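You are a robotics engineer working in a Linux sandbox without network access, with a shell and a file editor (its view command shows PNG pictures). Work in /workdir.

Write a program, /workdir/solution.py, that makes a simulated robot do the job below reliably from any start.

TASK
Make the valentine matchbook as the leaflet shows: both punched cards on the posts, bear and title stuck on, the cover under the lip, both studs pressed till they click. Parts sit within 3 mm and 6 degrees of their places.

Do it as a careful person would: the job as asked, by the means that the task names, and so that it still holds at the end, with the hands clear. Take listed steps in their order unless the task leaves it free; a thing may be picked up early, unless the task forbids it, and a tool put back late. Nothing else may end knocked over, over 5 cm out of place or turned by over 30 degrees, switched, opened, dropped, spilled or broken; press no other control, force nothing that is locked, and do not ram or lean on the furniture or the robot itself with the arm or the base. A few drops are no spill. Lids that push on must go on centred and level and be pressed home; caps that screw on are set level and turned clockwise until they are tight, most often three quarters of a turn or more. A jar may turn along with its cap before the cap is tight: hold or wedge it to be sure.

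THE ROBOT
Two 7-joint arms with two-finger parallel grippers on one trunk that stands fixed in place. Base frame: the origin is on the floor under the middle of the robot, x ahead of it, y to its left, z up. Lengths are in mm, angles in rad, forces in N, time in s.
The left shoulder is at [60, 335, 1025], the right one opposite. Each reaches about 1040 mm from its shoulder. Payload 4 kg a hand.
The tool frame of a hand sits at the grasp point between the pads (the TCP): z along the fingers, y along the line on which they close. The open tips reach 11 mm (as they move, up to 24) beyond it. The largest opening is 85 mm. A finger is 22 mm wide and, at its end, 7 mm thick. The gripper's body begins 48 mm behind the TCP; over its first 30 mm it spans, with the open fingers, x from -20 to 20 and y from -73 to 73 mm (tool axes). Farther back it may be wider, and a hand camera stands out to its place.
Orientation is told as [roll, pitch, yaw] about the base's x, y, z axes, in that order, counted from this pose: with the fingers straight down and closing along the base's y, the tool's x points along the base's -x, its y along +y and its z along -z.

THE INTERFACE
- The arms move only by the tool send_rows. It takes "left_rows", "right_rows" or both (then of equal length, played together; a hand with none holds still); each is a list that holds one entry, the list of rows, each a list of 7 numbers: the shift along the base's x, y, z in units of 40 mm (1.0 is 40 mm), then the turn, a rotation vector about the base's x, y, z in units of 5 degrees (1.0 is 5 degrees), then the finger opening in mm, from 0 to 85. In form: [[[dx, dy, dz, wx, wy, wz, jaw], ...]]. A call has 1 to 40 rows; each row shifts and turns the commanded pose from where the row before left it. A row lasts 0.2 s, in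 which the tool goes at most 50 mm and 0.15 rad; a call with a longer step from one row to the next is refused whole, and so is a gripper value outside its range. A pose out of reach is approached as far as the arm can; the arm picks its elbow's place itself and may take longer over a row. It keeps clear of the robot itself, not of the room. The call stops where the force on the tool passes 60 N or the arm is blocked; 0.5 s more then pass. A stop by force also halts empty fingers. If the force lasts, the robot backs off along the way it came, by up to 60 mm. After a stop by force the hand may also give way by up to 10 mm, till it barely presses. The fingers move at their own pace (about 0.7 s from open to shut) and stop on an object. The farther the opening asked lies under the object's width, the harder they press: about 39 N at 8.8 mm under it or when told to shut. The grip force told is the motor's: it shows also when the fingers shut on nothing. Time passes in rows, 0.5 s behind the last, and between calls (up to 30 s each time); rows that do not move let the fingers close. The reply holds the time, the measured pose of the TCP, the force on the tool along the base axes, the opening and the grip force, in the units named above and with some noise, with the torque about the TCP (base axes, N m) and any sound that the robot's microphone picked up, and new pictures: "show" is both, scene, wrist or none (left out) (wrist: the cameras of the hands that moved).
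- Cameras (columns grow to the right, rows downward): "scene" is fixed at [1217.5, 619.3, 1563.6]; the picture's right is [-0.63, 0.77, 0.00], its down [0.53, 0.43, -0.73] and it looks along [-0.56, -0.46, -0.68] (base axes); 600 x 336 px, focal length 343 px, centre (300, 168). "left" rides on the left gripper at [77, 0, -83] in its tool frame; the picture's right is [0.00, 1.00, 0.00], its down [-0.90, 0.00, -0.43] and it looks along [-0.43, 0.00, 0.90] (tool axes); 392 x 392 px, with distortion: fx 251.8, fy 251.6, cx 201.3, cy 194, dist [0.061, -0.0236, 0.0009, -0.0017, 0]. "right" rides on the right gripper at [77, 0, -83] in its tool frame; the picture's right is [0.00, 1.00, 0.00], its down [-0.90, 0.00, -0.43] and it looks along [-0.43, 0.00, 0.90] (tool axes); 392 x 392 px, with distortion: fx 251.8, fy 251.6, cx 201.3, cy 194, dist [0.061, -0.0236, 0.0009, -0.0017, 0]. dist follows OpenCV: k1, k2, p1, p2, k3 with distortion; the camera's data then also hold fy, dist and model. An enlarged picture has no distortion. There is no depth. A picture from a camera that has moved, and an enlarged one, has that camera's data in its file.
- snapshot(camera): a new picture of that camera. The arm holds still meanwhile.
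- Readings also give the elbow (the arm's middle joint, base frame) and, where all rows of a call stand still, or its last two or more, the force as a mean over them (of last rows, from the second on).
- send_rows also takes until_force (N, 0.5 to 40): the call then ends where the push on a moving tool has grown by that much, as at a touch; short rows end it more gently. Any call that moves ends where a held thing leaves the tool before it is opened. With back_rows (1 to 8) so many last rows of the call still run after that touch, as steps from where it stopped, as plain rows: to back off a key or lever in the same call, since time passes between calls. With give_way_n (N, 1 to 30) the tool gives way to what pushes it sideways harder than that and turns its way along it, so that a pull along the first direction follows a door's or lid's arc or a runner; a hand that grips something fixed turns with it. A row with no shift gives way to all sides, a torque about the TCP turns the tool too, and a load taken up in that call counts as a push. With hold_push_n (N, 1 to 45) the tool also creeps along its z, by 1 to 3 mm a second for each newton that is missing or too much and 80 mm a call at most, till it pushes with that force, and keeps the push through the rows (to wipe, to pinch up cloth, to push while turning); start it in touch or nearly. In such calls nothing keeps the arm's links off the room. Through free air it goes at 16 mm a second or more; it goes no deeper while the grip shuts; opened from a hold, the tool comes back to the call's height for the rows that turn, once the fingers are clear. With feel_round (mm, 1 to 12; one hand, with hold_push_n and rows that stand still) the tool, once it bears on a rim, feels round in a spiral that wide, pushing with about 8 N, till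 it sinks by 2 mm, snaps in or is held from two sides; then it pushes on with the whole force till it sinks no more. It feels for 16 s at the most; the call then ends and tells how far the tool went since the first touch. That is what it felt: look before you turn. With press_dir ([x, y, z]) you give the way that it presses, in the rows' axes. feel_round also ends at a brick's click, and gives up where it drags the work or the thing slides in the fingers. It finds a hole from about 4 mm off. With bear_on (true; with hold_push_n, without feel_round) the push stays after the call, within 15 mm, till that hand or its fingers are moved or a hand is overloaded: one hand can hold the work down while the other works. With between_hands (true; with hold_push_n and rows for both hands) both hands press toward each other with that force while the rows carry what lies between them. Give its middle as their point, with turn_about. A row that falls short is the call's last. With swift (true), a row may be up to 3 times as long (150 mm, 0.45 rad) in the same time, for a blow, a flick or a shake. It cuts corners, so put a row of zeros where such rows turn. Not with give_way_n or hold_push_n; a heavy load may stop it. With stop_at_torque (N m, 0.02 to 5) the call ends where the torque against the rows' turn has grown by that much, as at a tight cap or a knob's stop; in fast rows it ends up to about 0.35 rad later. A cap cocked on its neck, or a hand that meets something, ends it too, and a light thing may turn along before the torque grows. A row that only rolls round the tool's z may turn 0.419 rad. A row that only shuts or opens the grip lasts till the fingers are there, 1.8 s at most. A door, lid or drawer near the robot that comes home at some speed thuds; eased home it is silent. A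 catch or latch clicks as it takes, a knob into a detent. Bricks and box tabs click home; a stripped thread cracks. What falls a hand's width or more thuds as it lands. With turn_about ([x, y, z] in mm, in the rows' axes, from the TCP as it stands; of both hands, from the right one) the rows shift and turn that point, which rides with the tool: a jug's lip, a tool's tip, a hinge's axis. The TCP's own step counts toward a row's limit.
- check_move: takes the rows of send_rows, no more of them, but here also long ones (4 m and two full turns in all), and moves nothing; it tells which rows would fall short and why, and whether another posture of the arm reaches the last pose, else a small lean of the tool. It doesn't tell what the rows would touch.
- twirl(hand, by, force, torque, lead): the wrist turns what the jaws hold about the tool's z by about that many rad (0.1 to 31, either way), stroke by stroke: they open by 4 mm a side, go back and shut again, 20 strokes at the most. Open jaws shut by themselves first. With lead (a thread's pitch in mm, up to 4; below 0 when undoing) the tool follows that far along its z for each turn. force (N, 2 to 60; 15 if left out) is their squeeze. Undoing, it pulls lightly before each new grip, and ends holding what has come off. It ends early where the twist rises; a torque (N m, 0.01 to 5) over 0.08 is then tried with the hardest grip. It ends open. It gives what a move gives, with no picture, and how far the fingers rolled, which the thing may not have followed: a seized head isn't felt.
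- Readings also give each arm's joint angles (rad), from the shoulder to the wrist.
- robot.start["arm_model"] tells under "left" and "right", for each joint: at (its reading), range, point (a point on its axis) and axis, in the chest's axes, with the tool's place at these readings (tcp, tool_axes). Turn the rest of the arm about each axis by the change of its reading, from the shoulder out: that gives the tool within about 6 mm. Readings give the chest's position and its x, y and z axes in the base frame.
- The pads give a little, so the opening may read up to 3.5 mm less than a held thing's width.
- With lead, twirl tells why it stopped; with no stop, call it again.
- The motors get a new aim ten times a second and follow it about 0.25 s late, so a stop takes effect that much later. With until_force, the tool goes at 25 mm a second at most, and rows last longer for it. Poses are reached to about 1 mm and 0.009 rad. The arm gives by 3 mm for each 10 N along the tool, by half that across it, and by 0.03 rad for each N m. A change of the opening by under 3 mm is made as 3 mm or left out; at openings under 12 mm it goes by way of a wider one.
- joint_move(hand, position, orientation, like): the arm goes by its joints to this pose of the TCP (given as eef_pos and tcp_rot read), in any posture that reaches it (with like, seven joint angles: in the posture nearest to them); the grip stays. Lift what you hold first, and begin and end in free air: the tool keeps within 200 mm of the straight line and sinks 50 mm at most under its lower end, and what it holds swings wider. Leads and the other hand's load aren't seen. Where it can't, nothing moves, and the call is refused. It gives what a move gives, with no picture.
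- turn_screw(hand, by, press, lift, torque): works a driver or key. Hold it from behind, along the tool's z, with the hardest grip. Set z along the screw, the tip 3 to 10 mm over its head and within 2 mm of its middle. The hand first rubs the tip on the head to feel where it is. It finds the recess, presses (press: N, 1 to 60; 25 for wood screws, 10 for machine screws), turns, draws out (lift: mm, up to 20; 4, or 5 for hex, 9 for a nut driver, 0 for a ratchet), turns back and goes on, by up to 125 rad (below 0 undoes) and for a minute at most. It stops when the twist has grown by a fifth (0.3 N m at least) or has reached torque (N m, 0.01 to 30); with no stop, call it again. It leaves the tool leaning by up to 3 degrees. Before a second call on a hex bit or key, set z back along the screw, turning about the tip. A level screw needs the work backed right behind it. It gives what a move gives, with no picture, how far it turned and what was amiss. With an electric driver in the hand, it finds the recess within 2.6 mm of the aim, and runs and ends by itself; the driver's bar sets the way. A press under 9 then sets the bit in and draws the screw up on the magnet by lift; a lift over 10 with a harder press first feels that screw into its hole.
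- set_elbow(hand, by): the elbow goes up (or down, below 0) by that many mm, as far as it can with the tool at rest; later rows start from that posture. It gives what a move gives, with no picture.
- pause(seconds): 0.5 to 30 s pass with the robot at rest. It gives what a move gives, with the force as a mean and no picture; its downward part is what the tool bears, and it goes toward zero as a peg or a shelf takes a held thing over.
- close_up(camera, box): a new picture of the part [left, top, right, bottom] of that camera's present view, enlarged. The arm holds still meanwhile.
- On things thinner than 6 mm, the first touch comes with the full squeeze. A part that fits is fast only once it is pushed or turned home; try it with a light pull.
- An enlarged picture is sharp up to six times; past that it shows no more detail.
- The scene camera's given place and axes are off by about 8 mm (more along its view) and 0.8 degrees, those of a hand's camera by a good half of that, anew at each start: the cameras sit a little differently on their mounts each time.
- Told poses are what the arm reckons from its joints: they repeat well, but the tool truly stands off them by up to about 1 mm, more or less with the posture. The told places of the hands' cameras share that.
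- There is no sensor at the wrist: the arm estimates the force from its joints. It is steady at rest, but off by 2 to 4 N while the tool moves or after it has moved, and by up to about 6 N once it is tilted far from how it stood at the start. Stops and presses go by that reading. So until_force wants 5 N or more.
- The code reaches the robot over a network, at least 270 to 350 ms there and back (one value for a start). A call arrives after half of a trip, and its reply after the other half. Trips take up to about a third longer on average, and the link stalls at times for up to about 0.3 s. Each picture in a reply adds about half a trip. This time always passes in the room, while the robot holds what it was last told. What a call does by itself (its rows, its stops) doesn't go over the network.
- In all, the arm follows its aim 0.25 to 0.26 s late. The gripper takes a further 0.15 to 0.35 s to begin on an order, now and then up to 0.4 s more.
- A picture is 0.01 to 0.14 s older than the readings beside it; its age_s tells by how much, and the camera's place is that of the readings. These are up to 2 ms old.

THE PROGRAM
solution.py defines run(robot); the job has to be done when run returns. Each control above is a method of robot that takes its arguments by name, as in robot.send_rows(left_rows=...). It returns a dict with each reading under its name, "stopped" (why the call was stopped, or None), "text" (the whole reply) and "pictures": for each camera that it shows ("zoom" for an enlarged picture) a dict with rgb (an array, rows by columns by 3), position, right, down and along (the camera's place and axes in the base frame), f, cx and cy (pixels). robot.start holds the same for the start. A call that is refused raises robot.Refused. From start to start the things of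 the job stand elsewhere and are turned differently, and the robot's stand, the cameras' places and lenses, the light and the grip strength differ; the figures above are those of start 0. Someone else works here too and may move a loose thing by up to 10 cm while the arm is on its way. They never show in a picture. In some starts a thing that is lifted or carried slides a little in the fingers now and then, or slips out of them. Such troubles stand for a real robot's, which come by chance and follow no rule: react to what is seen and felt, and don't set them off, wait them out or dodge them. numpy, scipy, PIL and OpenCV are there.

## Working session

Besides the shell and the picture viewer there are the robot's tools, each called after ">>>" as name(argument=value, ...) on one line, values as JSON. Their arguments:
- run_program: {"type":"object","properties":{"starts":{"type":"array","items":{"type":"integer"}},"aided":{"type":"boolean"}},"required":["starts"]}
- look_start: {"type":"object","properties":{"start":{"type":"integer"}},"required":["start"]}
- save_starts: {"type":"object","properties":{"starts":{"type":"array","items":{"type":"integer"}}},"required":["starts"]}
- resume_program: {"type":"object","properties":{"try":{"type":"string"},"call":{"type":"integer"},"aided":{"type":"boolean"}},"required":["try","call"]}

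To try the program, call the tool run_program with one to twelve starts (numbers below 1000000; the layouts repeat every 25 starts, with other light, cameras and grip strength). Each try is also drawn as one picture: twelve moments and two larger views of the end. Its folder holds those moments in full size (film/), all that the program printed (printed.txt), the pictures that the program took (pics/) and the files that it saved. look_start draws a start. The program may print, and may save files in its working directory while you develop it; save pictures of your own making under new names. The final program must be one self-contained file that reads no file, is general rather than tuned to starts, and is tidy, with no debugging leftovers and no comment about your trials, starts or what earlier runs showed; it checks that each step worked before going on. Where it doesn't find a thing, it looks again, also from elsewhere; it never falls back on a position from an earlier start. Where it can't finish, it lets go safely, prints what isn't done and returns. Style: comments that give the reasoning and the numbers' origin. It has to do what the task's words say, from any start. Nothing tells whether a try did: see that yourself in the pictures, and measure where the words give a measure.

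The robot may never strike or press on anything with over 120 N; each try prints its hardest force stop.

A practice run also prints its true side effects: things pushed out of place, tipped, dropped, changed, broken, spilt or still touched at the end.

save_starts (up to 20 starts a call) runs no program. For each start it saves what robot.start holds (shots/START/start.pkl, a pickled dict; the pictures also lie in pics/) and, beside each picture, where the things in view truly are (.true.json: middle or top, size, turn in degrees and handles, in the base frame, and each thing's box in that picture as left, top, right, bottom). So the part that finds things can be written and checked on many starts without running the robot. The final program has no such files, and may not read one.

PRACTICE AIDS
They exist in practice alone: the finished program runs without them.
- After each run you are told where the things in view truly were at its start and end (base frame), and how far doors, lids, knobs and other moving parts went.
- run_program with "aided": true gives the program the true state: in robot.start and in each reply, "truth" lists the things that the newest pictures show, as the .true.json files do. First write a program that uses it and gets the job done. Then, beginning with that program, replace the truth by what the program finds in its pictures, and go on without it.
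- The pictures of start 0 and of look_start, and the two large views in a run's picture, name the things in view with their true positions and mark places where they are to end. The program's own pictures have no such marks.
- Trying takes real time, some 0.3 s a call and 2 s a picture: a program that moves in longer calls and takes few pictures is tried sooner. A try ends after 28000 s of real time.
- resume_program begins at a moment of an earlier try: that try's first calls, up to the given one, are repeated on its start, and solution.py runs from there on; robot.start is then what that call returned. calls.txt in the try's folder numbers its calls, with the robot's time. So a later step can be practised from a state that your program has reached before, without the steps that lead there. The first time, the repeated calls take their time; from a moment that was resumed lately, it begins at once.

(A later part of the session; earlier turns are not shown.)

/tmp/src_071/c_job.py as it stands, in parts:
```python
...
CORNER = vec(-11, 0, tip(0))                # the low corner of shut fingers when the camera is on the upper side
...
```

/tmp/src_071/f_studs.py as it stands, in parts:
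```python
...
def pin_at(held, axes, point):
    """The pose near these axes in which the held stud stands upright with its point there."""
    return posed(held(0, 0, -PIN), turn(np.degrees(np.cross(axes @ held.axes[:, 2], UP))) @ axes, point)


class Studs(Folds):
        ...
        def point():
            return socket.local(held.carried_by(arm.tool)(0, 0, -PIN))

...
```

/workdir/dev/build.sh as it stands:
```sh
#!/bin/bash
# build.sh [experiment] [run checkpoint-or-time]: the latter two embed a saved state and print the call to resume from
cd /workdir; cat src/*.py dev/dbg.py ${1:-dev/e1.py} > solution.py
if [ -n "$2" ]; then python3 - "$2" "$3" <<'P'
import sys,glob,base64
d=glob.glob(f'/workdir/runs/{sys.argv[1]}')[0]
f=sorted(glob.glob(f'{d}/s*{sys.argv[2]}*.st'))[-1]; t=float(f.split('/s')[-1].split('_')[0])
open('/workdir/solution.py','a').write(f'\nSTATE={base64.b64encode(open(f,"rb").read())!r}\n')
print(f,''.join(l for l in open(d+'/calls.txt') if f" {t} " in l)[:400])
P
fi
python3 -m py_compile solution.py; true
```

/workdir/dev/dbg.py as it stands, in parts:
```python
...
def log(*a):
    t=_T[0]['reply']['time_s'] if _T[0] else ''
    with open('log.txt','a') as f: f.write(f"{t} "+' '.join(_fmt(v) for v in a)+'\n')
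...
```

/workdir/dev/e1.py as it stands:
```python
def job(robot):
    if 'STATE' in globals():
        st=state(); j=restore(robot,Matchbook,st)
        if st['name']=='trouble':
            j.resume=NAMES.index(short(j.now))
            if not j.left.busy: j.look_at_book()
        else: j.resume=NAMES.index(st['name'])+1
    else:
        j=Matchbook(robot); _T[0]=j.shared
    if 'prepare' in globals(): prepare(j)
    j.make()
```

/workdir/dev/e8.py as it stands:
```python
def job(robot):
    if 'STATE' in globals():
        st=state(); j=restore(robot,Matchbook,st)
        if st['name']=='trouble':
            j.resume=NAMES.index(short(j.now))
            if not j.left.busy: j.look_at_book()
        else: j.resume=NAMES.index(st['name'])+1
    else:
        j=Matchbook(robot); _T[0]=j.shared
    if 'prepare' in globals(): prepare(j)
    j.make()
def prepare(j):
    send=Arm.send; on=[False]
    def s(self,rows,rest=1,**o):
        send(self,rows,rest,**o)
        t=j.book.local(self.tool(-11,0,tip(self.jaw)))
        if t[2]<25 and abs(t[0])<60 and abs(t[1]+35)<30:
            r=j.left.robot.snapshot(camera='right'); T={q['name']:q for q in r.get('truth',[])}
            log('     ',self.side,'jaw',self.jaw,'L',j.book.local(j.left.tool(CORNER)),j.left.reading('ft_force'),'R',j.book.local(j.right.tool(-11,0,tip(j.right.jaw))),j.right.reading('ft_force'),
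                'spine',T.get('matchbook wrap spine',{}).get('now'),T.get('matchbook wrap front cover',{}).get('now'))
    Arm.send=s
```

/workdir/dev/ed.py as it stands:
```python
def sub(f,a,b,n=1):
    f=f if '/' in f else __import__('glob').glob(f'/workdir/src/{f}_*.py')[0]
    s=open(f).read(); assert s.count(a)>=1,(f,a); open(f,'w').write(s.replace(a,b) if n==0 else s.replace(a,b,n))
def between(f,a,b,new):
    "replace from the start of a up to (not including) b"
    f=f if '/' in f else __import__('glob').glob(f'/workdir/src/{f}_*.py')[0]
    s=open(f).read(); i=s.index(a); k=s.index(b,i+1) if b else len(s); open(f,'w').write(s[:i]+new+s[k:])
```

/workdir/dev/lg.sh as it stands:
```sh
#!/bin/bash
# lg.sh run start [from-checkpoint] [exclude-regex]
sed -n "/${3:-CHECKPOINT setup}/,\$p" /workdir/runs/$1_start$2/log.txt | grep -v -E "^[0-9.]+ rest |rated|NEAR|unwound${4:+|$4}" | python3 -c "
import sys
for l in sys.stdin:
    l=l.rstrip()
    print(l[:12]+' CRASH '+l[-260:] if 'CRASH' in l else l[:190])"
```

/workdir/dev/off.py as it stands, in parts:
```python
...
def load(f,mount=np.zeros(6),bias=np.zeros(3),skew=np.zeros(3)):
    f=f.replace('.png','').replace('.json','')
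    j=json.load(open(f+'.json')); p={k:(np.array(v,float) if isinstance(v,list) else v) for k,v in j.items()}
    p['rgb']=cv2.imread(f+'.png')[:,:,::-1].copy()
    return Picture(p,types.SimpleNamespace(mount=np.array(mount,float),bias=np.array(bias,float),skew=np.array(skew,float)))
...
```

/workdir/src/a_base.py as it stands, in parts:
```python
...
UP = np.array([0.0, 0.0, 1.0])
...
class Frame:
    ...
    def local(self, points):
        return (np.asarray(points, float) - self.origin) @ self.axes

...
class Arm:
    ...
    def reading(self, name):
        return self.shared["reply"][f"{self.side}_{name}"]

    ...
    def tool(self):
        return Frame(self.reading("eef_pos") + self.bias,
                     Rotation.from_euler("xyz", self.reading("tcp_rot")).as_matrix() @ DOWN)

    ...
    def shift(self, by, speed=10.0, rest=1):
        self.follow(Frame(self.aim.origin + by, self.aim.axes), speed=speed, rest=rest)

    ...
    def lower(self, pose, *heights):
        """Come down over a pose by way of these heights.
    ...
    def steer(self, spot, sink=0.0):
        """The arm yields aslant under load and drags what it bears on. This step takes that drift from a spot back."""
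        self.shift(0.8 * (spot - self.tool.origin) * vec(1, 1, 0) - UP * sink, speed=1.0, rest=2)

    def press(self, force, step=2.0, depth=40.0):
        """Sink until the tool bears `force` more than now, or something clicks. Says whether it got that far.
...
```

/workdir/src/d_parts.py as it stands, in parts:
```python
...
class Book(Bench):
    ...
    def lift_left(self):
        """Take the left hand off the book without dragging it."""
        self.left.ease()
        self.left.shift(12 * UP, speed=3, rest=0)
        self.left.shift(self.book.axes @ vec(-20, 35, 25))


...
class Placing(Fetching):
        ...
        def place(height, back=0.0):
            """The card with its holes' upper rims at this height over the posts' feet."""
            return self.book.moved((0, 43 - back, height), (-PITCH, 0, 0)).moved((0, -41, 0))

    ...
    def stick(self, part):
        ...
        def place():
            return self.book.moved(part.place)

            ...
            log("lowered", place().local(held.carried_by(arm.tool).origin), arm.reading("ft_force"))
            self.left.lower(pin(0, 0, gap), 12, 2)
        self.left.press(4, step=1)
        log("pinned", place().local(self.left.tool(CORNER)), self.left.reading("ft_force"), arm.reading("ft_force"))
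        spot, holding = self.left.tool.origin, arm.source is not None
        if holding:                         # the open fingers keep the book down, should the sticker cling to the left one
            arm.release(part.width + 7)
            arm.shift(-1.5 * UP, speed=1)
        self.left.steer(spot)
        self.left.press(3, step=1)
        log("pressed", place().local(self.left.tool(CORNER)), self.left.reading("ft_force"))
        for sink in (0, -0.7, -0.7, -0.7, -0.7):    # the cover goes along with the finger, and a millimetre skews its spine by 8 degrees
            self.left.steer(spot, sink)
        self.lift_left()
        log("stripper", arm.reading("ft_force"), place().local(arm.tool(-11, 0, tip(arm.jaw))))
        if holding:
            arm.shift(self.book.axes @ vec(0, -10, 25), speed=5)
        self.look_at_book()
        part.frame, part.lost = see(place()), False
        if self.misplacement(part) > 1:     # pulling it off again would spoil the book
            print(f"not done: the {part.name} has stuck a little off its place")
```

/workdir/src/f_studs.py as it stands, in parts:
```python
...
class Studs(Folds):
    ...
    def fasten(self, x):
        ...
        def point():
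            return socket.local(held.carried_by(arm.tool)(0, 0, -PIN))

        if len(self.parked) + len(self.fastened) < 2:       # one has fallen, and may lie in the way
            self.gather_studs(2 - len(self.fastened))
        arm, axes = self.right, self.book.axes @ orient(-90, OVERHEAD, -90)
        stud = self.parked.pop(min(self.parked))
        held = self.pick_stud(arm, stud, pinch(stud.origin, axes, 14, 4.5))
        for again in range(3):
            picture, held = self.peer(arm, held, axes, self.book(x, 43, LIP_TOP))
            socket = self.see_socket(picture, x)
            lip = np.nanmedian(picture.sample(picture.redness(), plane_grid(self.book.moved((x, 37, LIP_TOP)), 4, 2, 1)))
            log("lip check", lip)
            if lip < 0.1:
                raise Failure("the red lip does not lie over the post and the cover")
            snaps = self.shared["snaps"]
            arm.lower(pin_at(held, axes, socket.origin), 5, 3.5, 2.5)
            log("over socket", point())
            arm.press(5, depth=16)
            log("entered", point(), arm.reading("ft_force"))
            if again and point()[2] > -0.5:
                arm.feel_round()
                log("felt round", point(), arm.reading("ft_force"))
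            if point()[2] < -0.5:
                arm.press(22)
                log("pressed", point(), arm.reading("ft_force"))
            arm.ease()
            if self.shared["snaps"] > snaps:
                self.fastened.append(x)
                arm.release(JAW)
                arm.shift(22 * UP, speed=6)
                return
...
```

```bash
cd /workdir; sed -n '/lowered/,$p' runs/076_start105/log.txt | cut -c1-170;  dev/lg.sh 075 91 'CHECKPOINT cover' 'see stud|held stud'
```

```text
750.3 lowered [-0.07, 0.02, 1.8] [-2.5, 2.9, 0.5]
753.0       left jaw 0 L [-0.62, -31.66, 22.15] [0.6, 1.0, 0.9] R [-0.49, -35.32, 7.49] [-2.5, 2.7, 0.6] spine 87.00 92.50
755.6       left jaw 0 L [-0.03, -31.84, 12.53] [1.0, 0.6, 1.9] R [-0.49, -35.32, 7.49] [-2.6, 3.0, 0.7] spine 87.00 92.50
757.7       left jaw 0 L [0.34, -31.84, 11.82] [0.4, -0.1, 1.1] R [-0.49, -35.32, 7.49] [-2.4, 2.8, 0.7] spine 87.00 92.50
759.8       left jaw 0 L [0.04, -31.73, 10.92] [0.9, -0.8, 2.3] R [-0.49, -35.32, 7.39] [-2.4, 3.0, 0.1] spine 87.00 92.50
761.9       left jaw 0 L [0.14, -31.98, 10.05] [1.1, -0.6, 4.3] R [-0.43, -35.32, 6.79] [-2.0, 2.6, -1.3] spine 87.00 92.50
764.2       left jaw 0 L [0.22, -31.99, 9.78] [0.9, -0.4, 5.9] R [-0.33, -35.37, 6.58] [-2.0, 2.3, -2.7] spine 87.30 93.00
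764.2 pinned [0.22, 3.01, 0.78] [0.9, -0.4, 5.9] [-2.0, 2.3, -2.7]
766.7       right jaw 63.00 L [-0.04, -31.67, 8.55] [1.9, 0.1, 2.7] R [-0.18, -36.81, 9.09] [-2.4, 2.8, 1.1] spine 83.50 97.20
768.6       right jaw 63.00 L [0.06, -31.77, 8.55] [1.9, -0.2, 2.5] R [-0.28, -36.9, 6.79] [-1.8, 2.9, 1.0] spine 83.50 97.20
770.5       left jaw 0 L [0.06, -31.77, 8.55] [1.9, -0.2, 2.5] R [-0.28, -36.9, 6.89] [-1.6, 2.9, 0.9] spine 83.50 97.20
772.8       left jaw 0 L [0.06, -31.77, 8.35] [2.1, -0.2, 3.9] R [-0.28, -36.9, 6.89] [-1.7, 2.8, 1.0] spine 83.50 97.30
774.9       left jaw 0 L [0.31, -32.14, 8.21] [2.1, -0.4, 5.3] R [-0.28, -36.9, 6.89] [-1.6, 2.8, 0.9] spine 81.00 99.80
777.0       left jaw 0 L [0.24, -32.15, 8.13] [2.9, -1.3, 5.5] R [-0.28, -36.9, 6.89] [-1.5, 2.9, 0.9] spine 78.20 102.50
777.0 pressed [0.24, 2.85, -0.87] [2.9, -1.3, 5.5]
779.0       left jaw 0 L [0.14, -32.35, 8.03] [2.6, -1.8, 5.0] R [-0.28, -36.9, 6.89] [-1.7, 2.7, 0.9] spine 74.20 106.40
781.0       left jaw 0 L [-0.21, -32.05, 8.11] [2.4, -1.1, 4.9] R [-0.28, -36.9, 6.89] [-1.7, 2.6, 0.8] spine 73.10 107.50
783.2       left jaw 0 L [-0.18, -31.88, 8.18] [2.0, -0.5, 4.0] R [-0.28, -36.9, 6.89] [-1.7, 2.6, 0.9] spine 73.00 107.50
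785.1       left jaw 0 L [-0.18, -31.88, 8.18] [2.0, -0.5, 4.0] R [-0.28, -36.9, 6.89] [-1.7, 2.9, 0.8] spine 73.00 107.60
787.0       left jaw 0 L [-0.26, -31.87, 8.35] [2.3, -0.6, 2.4] R [-0.28, -36.9, 6.89] [-1.6, 2.8, 0.7] spine 73.20 107.30
788.9       left jaw 0 L [-0.26, -31.87, 8.35] [2.0, -0.4, 2.1] R [-0.28, -36.9, 6.89] [-1.5, 2.6, 0.8] spine 73.20 107.30
791.3       left jaw 0 L [-0.34, -32.04, 20.43] [0.6, -0.1, -1.3] R [-0.28, -36.9, 6.89] [-1.6, 2.8, 1.1] spine 74.00 105.30
793.8 stripper [-1.6, 2.6, 1.1] [-0.28, -1.9, -2.11]
802.1 rest left [-54.0, 32.0, -74.0, 76.0, 30.0, 94.0, 74.0]
804.3 book coarse <[-3.54, -0.97, 7.3] y0.72 t0.0> 0.89
804.3 book <[-2.97, -0.25, -0.31] y0.48 t0.0> 91
804.3    TRUE wrap foot fold:101.3 | wrap front cover:104.9 | wrap lip:76.6 | wrap spine:74.4 | wrap:[637, -80, 768] y-180.0 t0
804.3 misplaced title <[-0.5, -0.0, 0.0] y0.00 t0.0>
804.3 CHECKPOINT title
804.3    TRUE red press stud:[619, -37, 780] y154.0 t0 | red press stud:[655, -37, 780] y-26.0 t0 | title sticker:[637, -116, 777] y-179.0 t1
804.3    HINGE end spine 74.4 cover 104.9 foot 101.3 lip 76.6 | [637.0, -80.0, 768.0] y-180.0 t0
804.3 DONE
810.3 rest left [-54.0, 32.0, -74.0, 76.0, 30.0, 94.0, 74.0]
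813.9 rest right [-37.0, 20.0, -36.0, 76.0, 12.0, 88.0, 92.0]
628.1 CHECKPOINT cover
641.9 book <[0.04, 0.45, -0.27] y-0.26 t0.0> 82
641.9 cover check 0.10
689.4 hole [0.5, 0.75, 0.0] 0.94 -0.20 [-21.68, 43.77, 5.19] [-1.3, 3.0, 5.0]
689.4    HINGE lip down spine 90.0 cover 91.1 foot 87.5 lip 94.6 | [591.0, -29.0, 768.0] y180.0 t0
694.0 CHECKPOINT folded
716.6    TRUE red press stud:[608, -11, 789] y-24.0 t0
716.6 socket [20.3, 44.5, 6.6] 0.15
716.6 lip check 0.27
721.9 over socket [-0.01, -0.12, 2.79]
729.4 entered [0.31, 0.41, -1.88] [-1.2, 1.9, 8.9]
736.8    REPLY right heard: snap q [-12.0, 71.0, -61.0, 78.0, 34.0, 41.0, 52.0] tool [610.4, 9.1, 804.7]
736.8 pressed [0.89, 0.73, -3.14] [-1.5, 3.5, 17.9]
742.9    HINGE stud 1 spine 89.1 cover 91.3 foot 89.1 lip 93.4 | [591.0, -28.0, 768.0] y179.0 t0
749.4 CHECKPOINT stud1
769.0    TRUE red press stud:[572, -11, 788] y-81.0 t0 | red press stud:[610, 15, 780] y-24.0 t0
769.0 socket [-16.4, 45.3, 6.6] 0.15
769.0 lip check 0.30
774.3 over socket [0.05, -0.1, 2.49]
780.0 entered [0.86, 0.64, 0.32] [-0.2, 2.0, 9.0]
788.1    TRUE red press stud:[572, -11, 787] y-81.0 t0 | red press stud:[610, 15, 780] y-24.0 t0
788.1 socket [-15.9, 45.1, 6.6] 0.14
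788.1 lip check 0.31
793.4 over socket [-0.46, 0.4, 2.52]
799.0 entered [0.35, 1.14, -0.09] [-0.7, 1.7, 7.8]
816.0    REPLY right the right tool went since the first touch: [-0.9, -0.7, 0.1] q [-12.0, 67.0, -59.0, 86.0, 32.0, 35.0, 49.0] tool [573.1, 10.0, 809.1]
816.0 felt round [-0.4, 0.44, 0.21] [1.1, 2.8, 6.7]
824.2    TRUE red press stud:[572, -11, 787] y-81.0 t0 | red press stud:[609, 15, 780] y-22.0 t0
824.2 socket [-17.4, 45.1, 6.6] 0.14
824.2 lip check 0.30
829.6 over socket [0.02, 0.05, 3.11]
833.3 entered [0.57, 0.39, 2.01] [-1.1, 1.8, 9.6]
850.3    REPLY right the right tool went since the first touch: [0.2, -1.3, 0.3] q [-13.0, 67.0, -59.0, 85.0, 31.0, 36.0, 52.0] tool [573.0, 8.4, 811.3]
850.3 felt round [0.76, -0.78, 2.44] [-1.3, 2.8, 6.1]
853.9 TROUBLE the stud does not click into its post
853.9    TRUE red press stud:[574, 11, 793] y-80.0 t4 | red press stud:[611, 24, 780] y-26.0 t0
877.0 book coarse <[2.09, 12.44, 7.3] y-0.26 t0.0> 0.89
877.0 book <[1.06, 12.86, 0.21] y-3.12 t0.0> 95
877.0    TRUE wrap foot fold:97.7 | wrap front cover:93.6 | wrap lip:80.4 | wrap spine:85.9 | wrap:[591, -18, 768] y177.0 t0
886.1 strays [-72.29, -159.85, -2.0] [-75.06, -267.16, -2.0]
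902.5 stud [-75.02, -159.32, 4.3] [-0.0, 0.0, 1.0] error 0.10 ground -7.33
910.5 strays
932.7    TRUE red press stud:[574, 2, 789] y-82.0 t0 | red press stud:[611, 24, 780] y-26.0 t0
932.7 socket [-17.8, 42.7, 6.6] 0.15
932.7 lip check 0.30
938.3 over socket [0.04, -0.29, 2.7]
945.8 entered [0.37, -0.05, -2.08] [-0.2, 1.4, 8.2]
953.2    REPLY right heard: snap q [-13.0, 71.0, -65.0, 87.0, 45.0, 34.0, 37.0] tool [574.8, 21.2, 805.0]
953.2 pressed [0.53, 0.61, -3.23] [-0.2, 2.3, 18.5]
959.3 CHECKPOINT stud2
961.7 book coarse <[-1.05, 10.98, 7.3] y-3.12 t0.0> 0.89
961.7 book <[-0.13, 13.56, 0.24] y-2.87 t0.0> 88
961.7    TRUE wrap foot fold:100.9 | wrap front cover:93.1 | wrap lip:77.1 | wrap spine:86.5 | wrap:[590, -18, 768] y177.0 t0
961.7 misplaced title <[-45.67, -245.6, -5.97] y2.88 t0.0>
966.9 locate title <[-58.8, -264.4, 3.03] y0.01 t0.0> 0.90
975.5 gripped right [0.0, 0.0, 0.0] 3.20 56.00 18.20 [0.25, -0.33, 0.22] [-0.5, 1.7, 2.1]
980.2 book <[0.28, 12.81, 0.58] y-3.01 t0.0> 57
992.3 lowered [-0.09, 0.11, 1.65] [0.2, 1.8, 1.9]
1004.6 pinned [0.37, 3.18, 1.37] [0.6, 3.3, 2.5] [-0.2, 0.6, -1.1]
1014.9 pressed [0.84, 2.57, -0.7] [0.2, 2.9, 3.6]
1027.5 stripper [-0.8, 1.9, 2.9] [0.41, -1.93, -1.69]
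1037.7 book coarse <[-1.72, 12.92, 7.3] y-3.01 t0.0> 0.89
1037.7 book <[-0.27, 13.14, 0.17] y-2.98 t0.0> 91
1037.7    TRUE wrap foot fold:101.2 | wrap front cover:96.4 | wrap lip:76.7 | wrap spine:83.0 | wrap:[590, -17, 768] y177.0 t0
1037.7 misplaced title <[-0.0, -0.5, 0.0] y-0.00 t0.0>
1037.7 CHECKPOINT title
1037.7    TRUE red press stud:[574, 27, 780] y-81.0 t0 | red press stud:[610, 25, 780] y-26.0 t0 | title sticker:[587, -53, 777] y177.0 t1
1037.7    HINGE end spine 83.0 cover 96.4 foot 101.2 lip 76.7 | [590.0, -17.0, 768.0] y177.0 t0
1037.7 DONE
```

```bash
cd /workdir; for d in runs/06[6-9]_start* runs/07[0-5]_start*; do grep -E ' (entered|felt round|over socket) |heard: snap' $d/log.txt | awk -v d=$(basename $d) '/over socket/{printf "\n%s o%s%s%s", d,$4,$5,$6} /entered/{printf " E%s%s%s",$3,$4,$5} /felt round/{printf " FR%s%s%s",$4,$5,$6} /snap/{printf " SNAP"}'; done | awk 'NF>0' > /tmp/st.txt; grep -c SNAP /tmp/st.txt; grep -v SNAP /tmp/st.txt; grep 'FR.*SNAP' /tmp/st.txt; echo; grep SNAP /tmp/st.txt | tail -30
```

```text
72
075_start91 o[0.05,-0.1,2.49] E[0.86,0.64,0.32]
075_start91 o[-0.46,0.4,2.52] E[0.35,1.14,-0.09] FR[-0.4,0.44,0.21]
075_start91 o[0.02,0.05,3.11] E[0.57,0.39,2.01] FR[0.76,-0.78,2.44]

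072_start83 o[-0.13,-0.21,2.59] E[0.77,0.25,-1.59] SNAP
072_start83 o[0.41,0.25,3.3] E[0.96,0.86,-1.88] SNAP
072_start87 o[0.04,0.08,2.81] E[0.7,0.45,-1.78] SNAP
072_start87 o[-0.68,-0.33,2.2] E[0.21,0.19,-2.06] SNAP
072_start88 o[0.47,0.57,2.6] E[0.82,0.94,-1.69] SNAP
072_start88 o[-0.29,0.12,2.3] E[0.82,0.42,-1.98] SNAP
072_start89 o[-0.24,-0.34,2.9] E[0.4,-0.21,-1.38] SNAP
072_start89 o[-0.61,0.56,2.2] E[-0.29,0.99,-1.49] SNAP
072_start90 o[-0.28,-0.25,2.6] E[0.63,0.11,-2.17] SNAP
072_start90 o[-0.24,0.34,2.22] E[0.74,1.0,-2.07] SNAP
075_start100 o[0.34,0.09,2.78] E[0.6,0.22,-2.9] SNAP
075_start100 o[0.3,0.01,2.31] E[0.79,0.54,-2.38] SNAP
075_start102 o[0.12,0.75,2.13] E[0.65,1.21,-1.76] SNAP
075_start102 o[0.56,-0.11,2.0] E[0.74,0.15,-0.79] SNAP
075_start103 o[-0.15,-0.34,3.01] E[0.38,-0.25,-2.07] SNAP
075_start103 o[0.12,-0.62,2.29] E[0.66,-0.13,-2.0] SNAP
075_start104 o[-0.55,0.25,2.77] E[-0.18,0.51,-1.8] SNAP
075_start104 o[0.04,-0.26,2.3] E[-0.15,0.27,-1.88] SNAP
075_start105 o[-0.6,0.06,2.52] E[0.0,0.17,-1.86] SNAP
075_start105 o[-0.58,-0.45,2.0] E[-0.27,-0.05,-4.08] SNAP
075_start106 o[0.13,-0.32,3.09] E[0.56,0.28,-1.19] SNAP
075_start106 o[0.21,0.26,2.12] E[-0.07,0.22,-1.07] SNAP
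075_start91 o[-0.01,-0.12,2.79] E[0.31,0.41,-1.88] SNAP
075_start91 o[0.04,-0.29,2.7] E[0.37,-0.05,-2.08] SNAP
075_start92 o[-0.35,-0.03,1.8] E[0.67,0.26,-2.18] SNAP
075_start92 o[-0.38,0.35,2.5] E[0.03,0.37,-1.88] SNAP
075_start93 o[0.34,0.25,3.1] E[0.4,0.35,-3.08] SNAP
075_start93 o[-0.13,-0.13,2.35] E[-0.05,-0.2,-2.12] SNAP
075_start94 o[0.22,-0.17,2.37] E[0.84,0.33,-1.81] SNAP
075_start94 o[-0.28,0.75,2.3] E[-0.21,1.22,-2.19] SNAP
```

```bash
cd /workdir; for d in runs/0[3-6]?_start*; do [ -f $d/log.txt ] && grep -E ' (entered|felt round|over socket|in holder) |heard: snap' $d/log.txt | awk -v d=$(basename $d) '/over socket/{printf "\n%s o%s%s%s", d,$4,$5,$6} /in holder/{printf "\n%s H%s", d,$4} /entered/{printf " E%s%s%s",$3,$4,$5} /felt round/{printf " FR%s%s%s",$4,$5,$6} /snap/{printf " SNAP"}'; done | awk 'NF>0' > /tmp/st.txt; grep -c SNAP /tmp/st.txt; grep ' o' /tmp/st.txt | grep -v SNAP ; grep 'FR' /tmp/st.txt; grep -c ' H' /tmp/st.txt
```

```text
88
043_start12 o[-0.48,0.19,2.22] E[-0.05,0.86,-3.57]
043_start12 o[0.06,-0.33,2.39] E[0.68,-0.33,-5.69]
043_start12 o[0.09,0.35,2.52] E[0.49,0.49,-5.69]
043_start12 o[-0.24,-0.0,2.68] E[0.31,0.43,-5.79]
043_start12 o[-0.47,0.04,2.47] E[-0.17,0.37,-5.21]
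043_start12 o[0.2,-0.12,2.66] E[0.51,-0.06,-6.01]
043_start12 o[0.25,-0.55,2.69] E[1.06,-0.59,-6.1]
043_start12 o[-0.21,0.52,3.38] E[0.64,0.93,-6.3]
047_start27 o[0.95,0.27,2.43] E[1.13,0.64,-4.86]
047_start27 o[0.54,0.11,2.99] E[0.87,0.84,-5.78]
047_start27 o[-0.02,0.49,2.58] E[0.01,0.72,-5.79]
047_start27 o[0.7,-0.72,2.29] E[1.15,-0.25,-6.1]
047_start27 o[0.09,-0.15,2.43] E[0.13,-0.22,-5.55]
047_start27 o[0.17,0.09,2.69] E[0.62,0.32,-5.49]
047_start27 o[-0.72,-0.28,2.24] E[-0.61,-0.28,-5.55]
047_start27 o[-0.33,0.32,3.01] E[-0.61,1.35,-5.45]
047_start27 o[0.03,0.65,2.91] E[0.81,1.01,-3.58]
047_start27 o[0.11,-0.24,2.69] E[-0.41,0.64,-5.98]
047_start27 o[0.39,-0.53,2.0] E[0.77,-0.4,-5.97]
047_start27 o[-0.3,-0.73,2.4] E[-0.04,-0.54,-5.89]
054_start64 o[1.45,-0.69,6.91] E[2.43,-0.15,5.36]
043_start1 H-1.49 FR-1.30[-2.2,0.6,
043_start4 H-0.37 FR4.09[0.4,-0.6,
046_start13 H1.83 FR1.75[-0.6,0.4,
047_start27 H-0.72 FR-0.71[1.9,-0.4,
047_start27 H-0.21 FR-0.01[0.7,1.1,
047_start27 H-1.91 FR-1.59[-0.6,0.1,
050_start19 H-3.33 FR2.75[0.9,-1.6,
050_start19 H-1.40 FR-1.32[0.0,-2.2,
050_start19 H-4.73 FR-4.96[2.6,-4.2,
050_start19 H-5.99 FR-5.97[2.4,-3.3,
050_start19 H-5.44 FR-4.72[0.2,-3.2,
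050_start19 H-3.00 FR-2.78[2.0,-2.8,
050_start19 H-1.14 FR-1.41[0.1,-3.3,
050_start19 H-3.69 FR-3.88[0.4,-1.6,
050_start19 H-6.48 FR-6.57[2.1,-1.5,
050_start19 H-3.82 FR-3.99[0.9,-2.5,
051_start50 H-0.67 FR4.48[-2.5,2.0,
054_start69 H0.45 FR4.81[-0.6,-0.5,
066_start70 H-0.09 FR4.59[0.6,0.1,
066_start70 H-0.28 FR3.91[4.4,-0.5,
067_start67 H-1.19 FR4.01[-0.5,-0.5,
067_start70 H-0.07 FR4.60[0.2,-0.2,
195
```

```bash
cd /workdir; cat > /tmp/e.py <<'E'
exec(open('/workdir/dev/ed.py').read())
between('d','        self.left.steer(spot)\n        self.left.press(3, step=1)','        log("stripper"','''        # Opening, they drag the cover out by about a millimetre, and a leaning spine sags under a lasting load.
        # So the left finger first takes the cover back, and then gives one short push of about 7 N.
        self.left.steer(spot + (holding and self.closed) * self.book.axes[:, 1])
        self.left.shift(-3 * UP, speed=1.5, rest=2)
        log("pressed", place().local(self.left.tool(CORNER)), self.left.reading("ft_force"))
        self.left.shift(8 * UP, speed=2)
        self.lift_left()
''')
sub('f','''        for again in range(3):
            picture, held = self.peer''','''        drift = np.zeros(3)                 # by how much the point went astray when it missed
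        for _ in range(3):
            picture, held = self.peer''')
sub('f','arm.lower(pin_at(held, axes, socket.origin), 5, 3.5, 2.5)','arm.lower(pin_at(held, axes, socket(-drift)), 5, 3.5, 2.5)')
between('f','            if again and point()[2] > -0.5:','            if point()[2] < -0.5:','''            drift += point() * (1, 1, 0)
''')
E
python3 /tmp/e.py; dev/build.sh dev/e8.py 075_start105 stud2
```

```text
/workdir/runs/075_start105/s0707.8_stud2.st 339 707.8 s send_rows
```

>>> resume_program(try="runs/075_start105", call=339, aided=true)

```text
start 105: the program ran to its end; ended at 805 s after 63 calls; force stops 0; side effects: none; picture: runs/077_start105/film.png
truly, at the start (base frame, mm): blue punched card middle [675.0, 105.0, 771.0], turned 178.0 degrees; pink punched card middle [675.0, -325.0, 771.0], turned -178.0 degrees; padded bear sticker middle [580.0, 88.0, 771.0], turned 180.0 degrees; padded title sticker middle [580.0, -345.0, 771.0], turned 180.0 degrees; red press stud middle [562.0, -80.0, 766.0], turned -27.0 degrees; red press stud middle [588.0, -216.0, 766.0], turned -161.0 degrees; matchbook wrap front cover middle [640.0, -183.0, 768.0], turned to -0.0 degrees (shut 90.0, open 0.0); matchbook wrap spine middle [640.0, -136.0, 768.0], turned to -0.0 degrees (shut 90.0, open 0.0); grey project board middle [635.0, -110.0, 760.0], turned -90.0 degrees; matchbook wrap middle [640.0, -80.0, 768.0], turned 180.0 degrees; matchbook leaflet middle [636.0, 398.0, 883.0], turned -97.0 degrees; matchbook wrap foot fold middle [640.0, -24.0, 768.0], turned to 0.0 degrees (shut 90.0, open 0.0); matchbook wrap lip middle [640.0, -9.0, 768.0], turned to 0.0 degrees (shut 90.0, open 0.0); floral card scrap middle [836.0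, -254.0, 756.0], turned -92.0 degrees
truly, at the end (base frame, mm): padded title sticker middle [637.0, -116.0, 777.0], turned 180.0 degrees; red press stud middle [655.0, -35.0, 780.0], turned -27.0 degrees; red press stud middle [619.0, -35.0, 780.0], turned 154.0 degrees; matchbook leaflet middle [636.0, 398.0, 883.0], turned -97.0 degrees
truly, parts that move: matchbook wrap front cover turns from 90 (shut) to 0 (open) degrees: -0 at the start, -0 to 113.7 on the way, 105.8 at the end; matchbook wrap spine turns from 90 (shut) to 0 (open) degrees: -0 at the start, -0 to 87.6 on the way, 73.5 at the end; matchbook wrap foot fold turns from 90 (shut) to 0 (open) degrees: 0 at the start, 0 to 101.3 on the way, 101.3 at the end; matchbook wrap lip turns from 90 (shut) to 0 (open) degrees: 0 at the start, 0 to 76.6 on the way, 76.6 at the end; heart matchbook cover turns from 0 (shut) to 165 (open) degrees: -0 at the start, -0 to -0 on the way, -0 at the end
```

```bash
cd /workdir; sed -n '/pinned/,$p' runs/077_start105/log.txt | cut -c1-170
```

```text
766.3 pinned [-0.51, 2.23, 0.93] [0.3, 0.1, 7.9] [-1.1, 1.5, -2.0]
769.2       right jaw 63.00 L [-0.97, -32.77, 8.51] [1.1, -2.0, 3.4] R [-0.32, -36.93, 8.2] [-1.3, 2.1, 0.6] spine 81.50 99.20
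771.2       right jaw 63.00 L [-0.97, -32.87, 8.51] [1.2, -2.2, 3.3] R [-0.18, -37.14, 7.0] [-1.5, 2.1, 0.8] spine 80.60 100.10
773.2       left jaw 0 L [-1.16, -32.06, 8.41] [0.6, -2.3, 3.8] R [-0.18, -37.04, 7.0] [-1.7, 2.1, 0.7] spine 85.90 94.80
775.5       left jaw 0 L [-0.94, -33.32, 7.96] [0.3, -2.3, 7.1] R [-0.28, -37.03, 7.1] [-1.6, 2.1, 0.5] spine 66.70 113.70
775.5 pressed [-0.94, 1.68, -1.04] [0.3, -2.3, 7.1]
778.0       left jaw 0 L [-0.78, -32.13, 12.58] [0.7, -0.5, 0.0] R [-0.18, -37.14, 7.0] [-1.5, 1.9, 0.5] spine 73.50 105.80
780.0       left jaw 0 L [-0.88, -32.13, 12.48] [0.7, -0.5, 0.0] R [-0.18, -37.14, 7.0] [-1.6, 2.0, 0.5] spine 73.50 105.80
782.3       left jaw 0 L [-1.28, -32.12, 24.18] [0.8, -0.8, 0.3] R [-0.18, -37.04, 7.0] [-1.6, 1.9, 0.7] spine 73.50 105.80
784.9 stripper [-1.7, 1.9, 0.5] [-0.22, -2.04, -2.0]
793.2 rest left [-54.0, 32.0, -75.0, 76.0, 31.0, 94.0, 74.0]
795.2 book coarse <[-3.46, -0.33, 7.3] y0.69 t0.0> 0.88
795.2 book <[-2.67, 1.26, -0.08] y0.07 t0.0> 91
795.2    TRUE wrap foot fold:101.3 | wrap front cover:105.8 | wrap lip:76.6 | wrap spine:73.5 | wrap:[637, -78, 768] y-180.0 t0
795.2 misplaced title <[-0.5, -2.0, 0.0] y0.00 t0.0>
795.2 CHECKPOINT title
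795.2    TRUE red press stud:[619, -35, 780] y154.0 t0 | red press stud:[655, -35, 780] y-27.0 t0 | title sticker:[637, -116, 777] y180.0 t1
795.2    HINGE end spine 73.5 cover 105.8 foot 101.3 lip 76.6 | [637.0, -78.0, 768.0] y-180.0 t0
795.2 DONE
801.5 rest left [-54.0, 32.0, -75.0, 76.0, 31.0, 94.0, 74.0]
805.2 rest right [-37.0, 19.0, -36.0, 77.0, 12.0, 87.0, 91.0]
```

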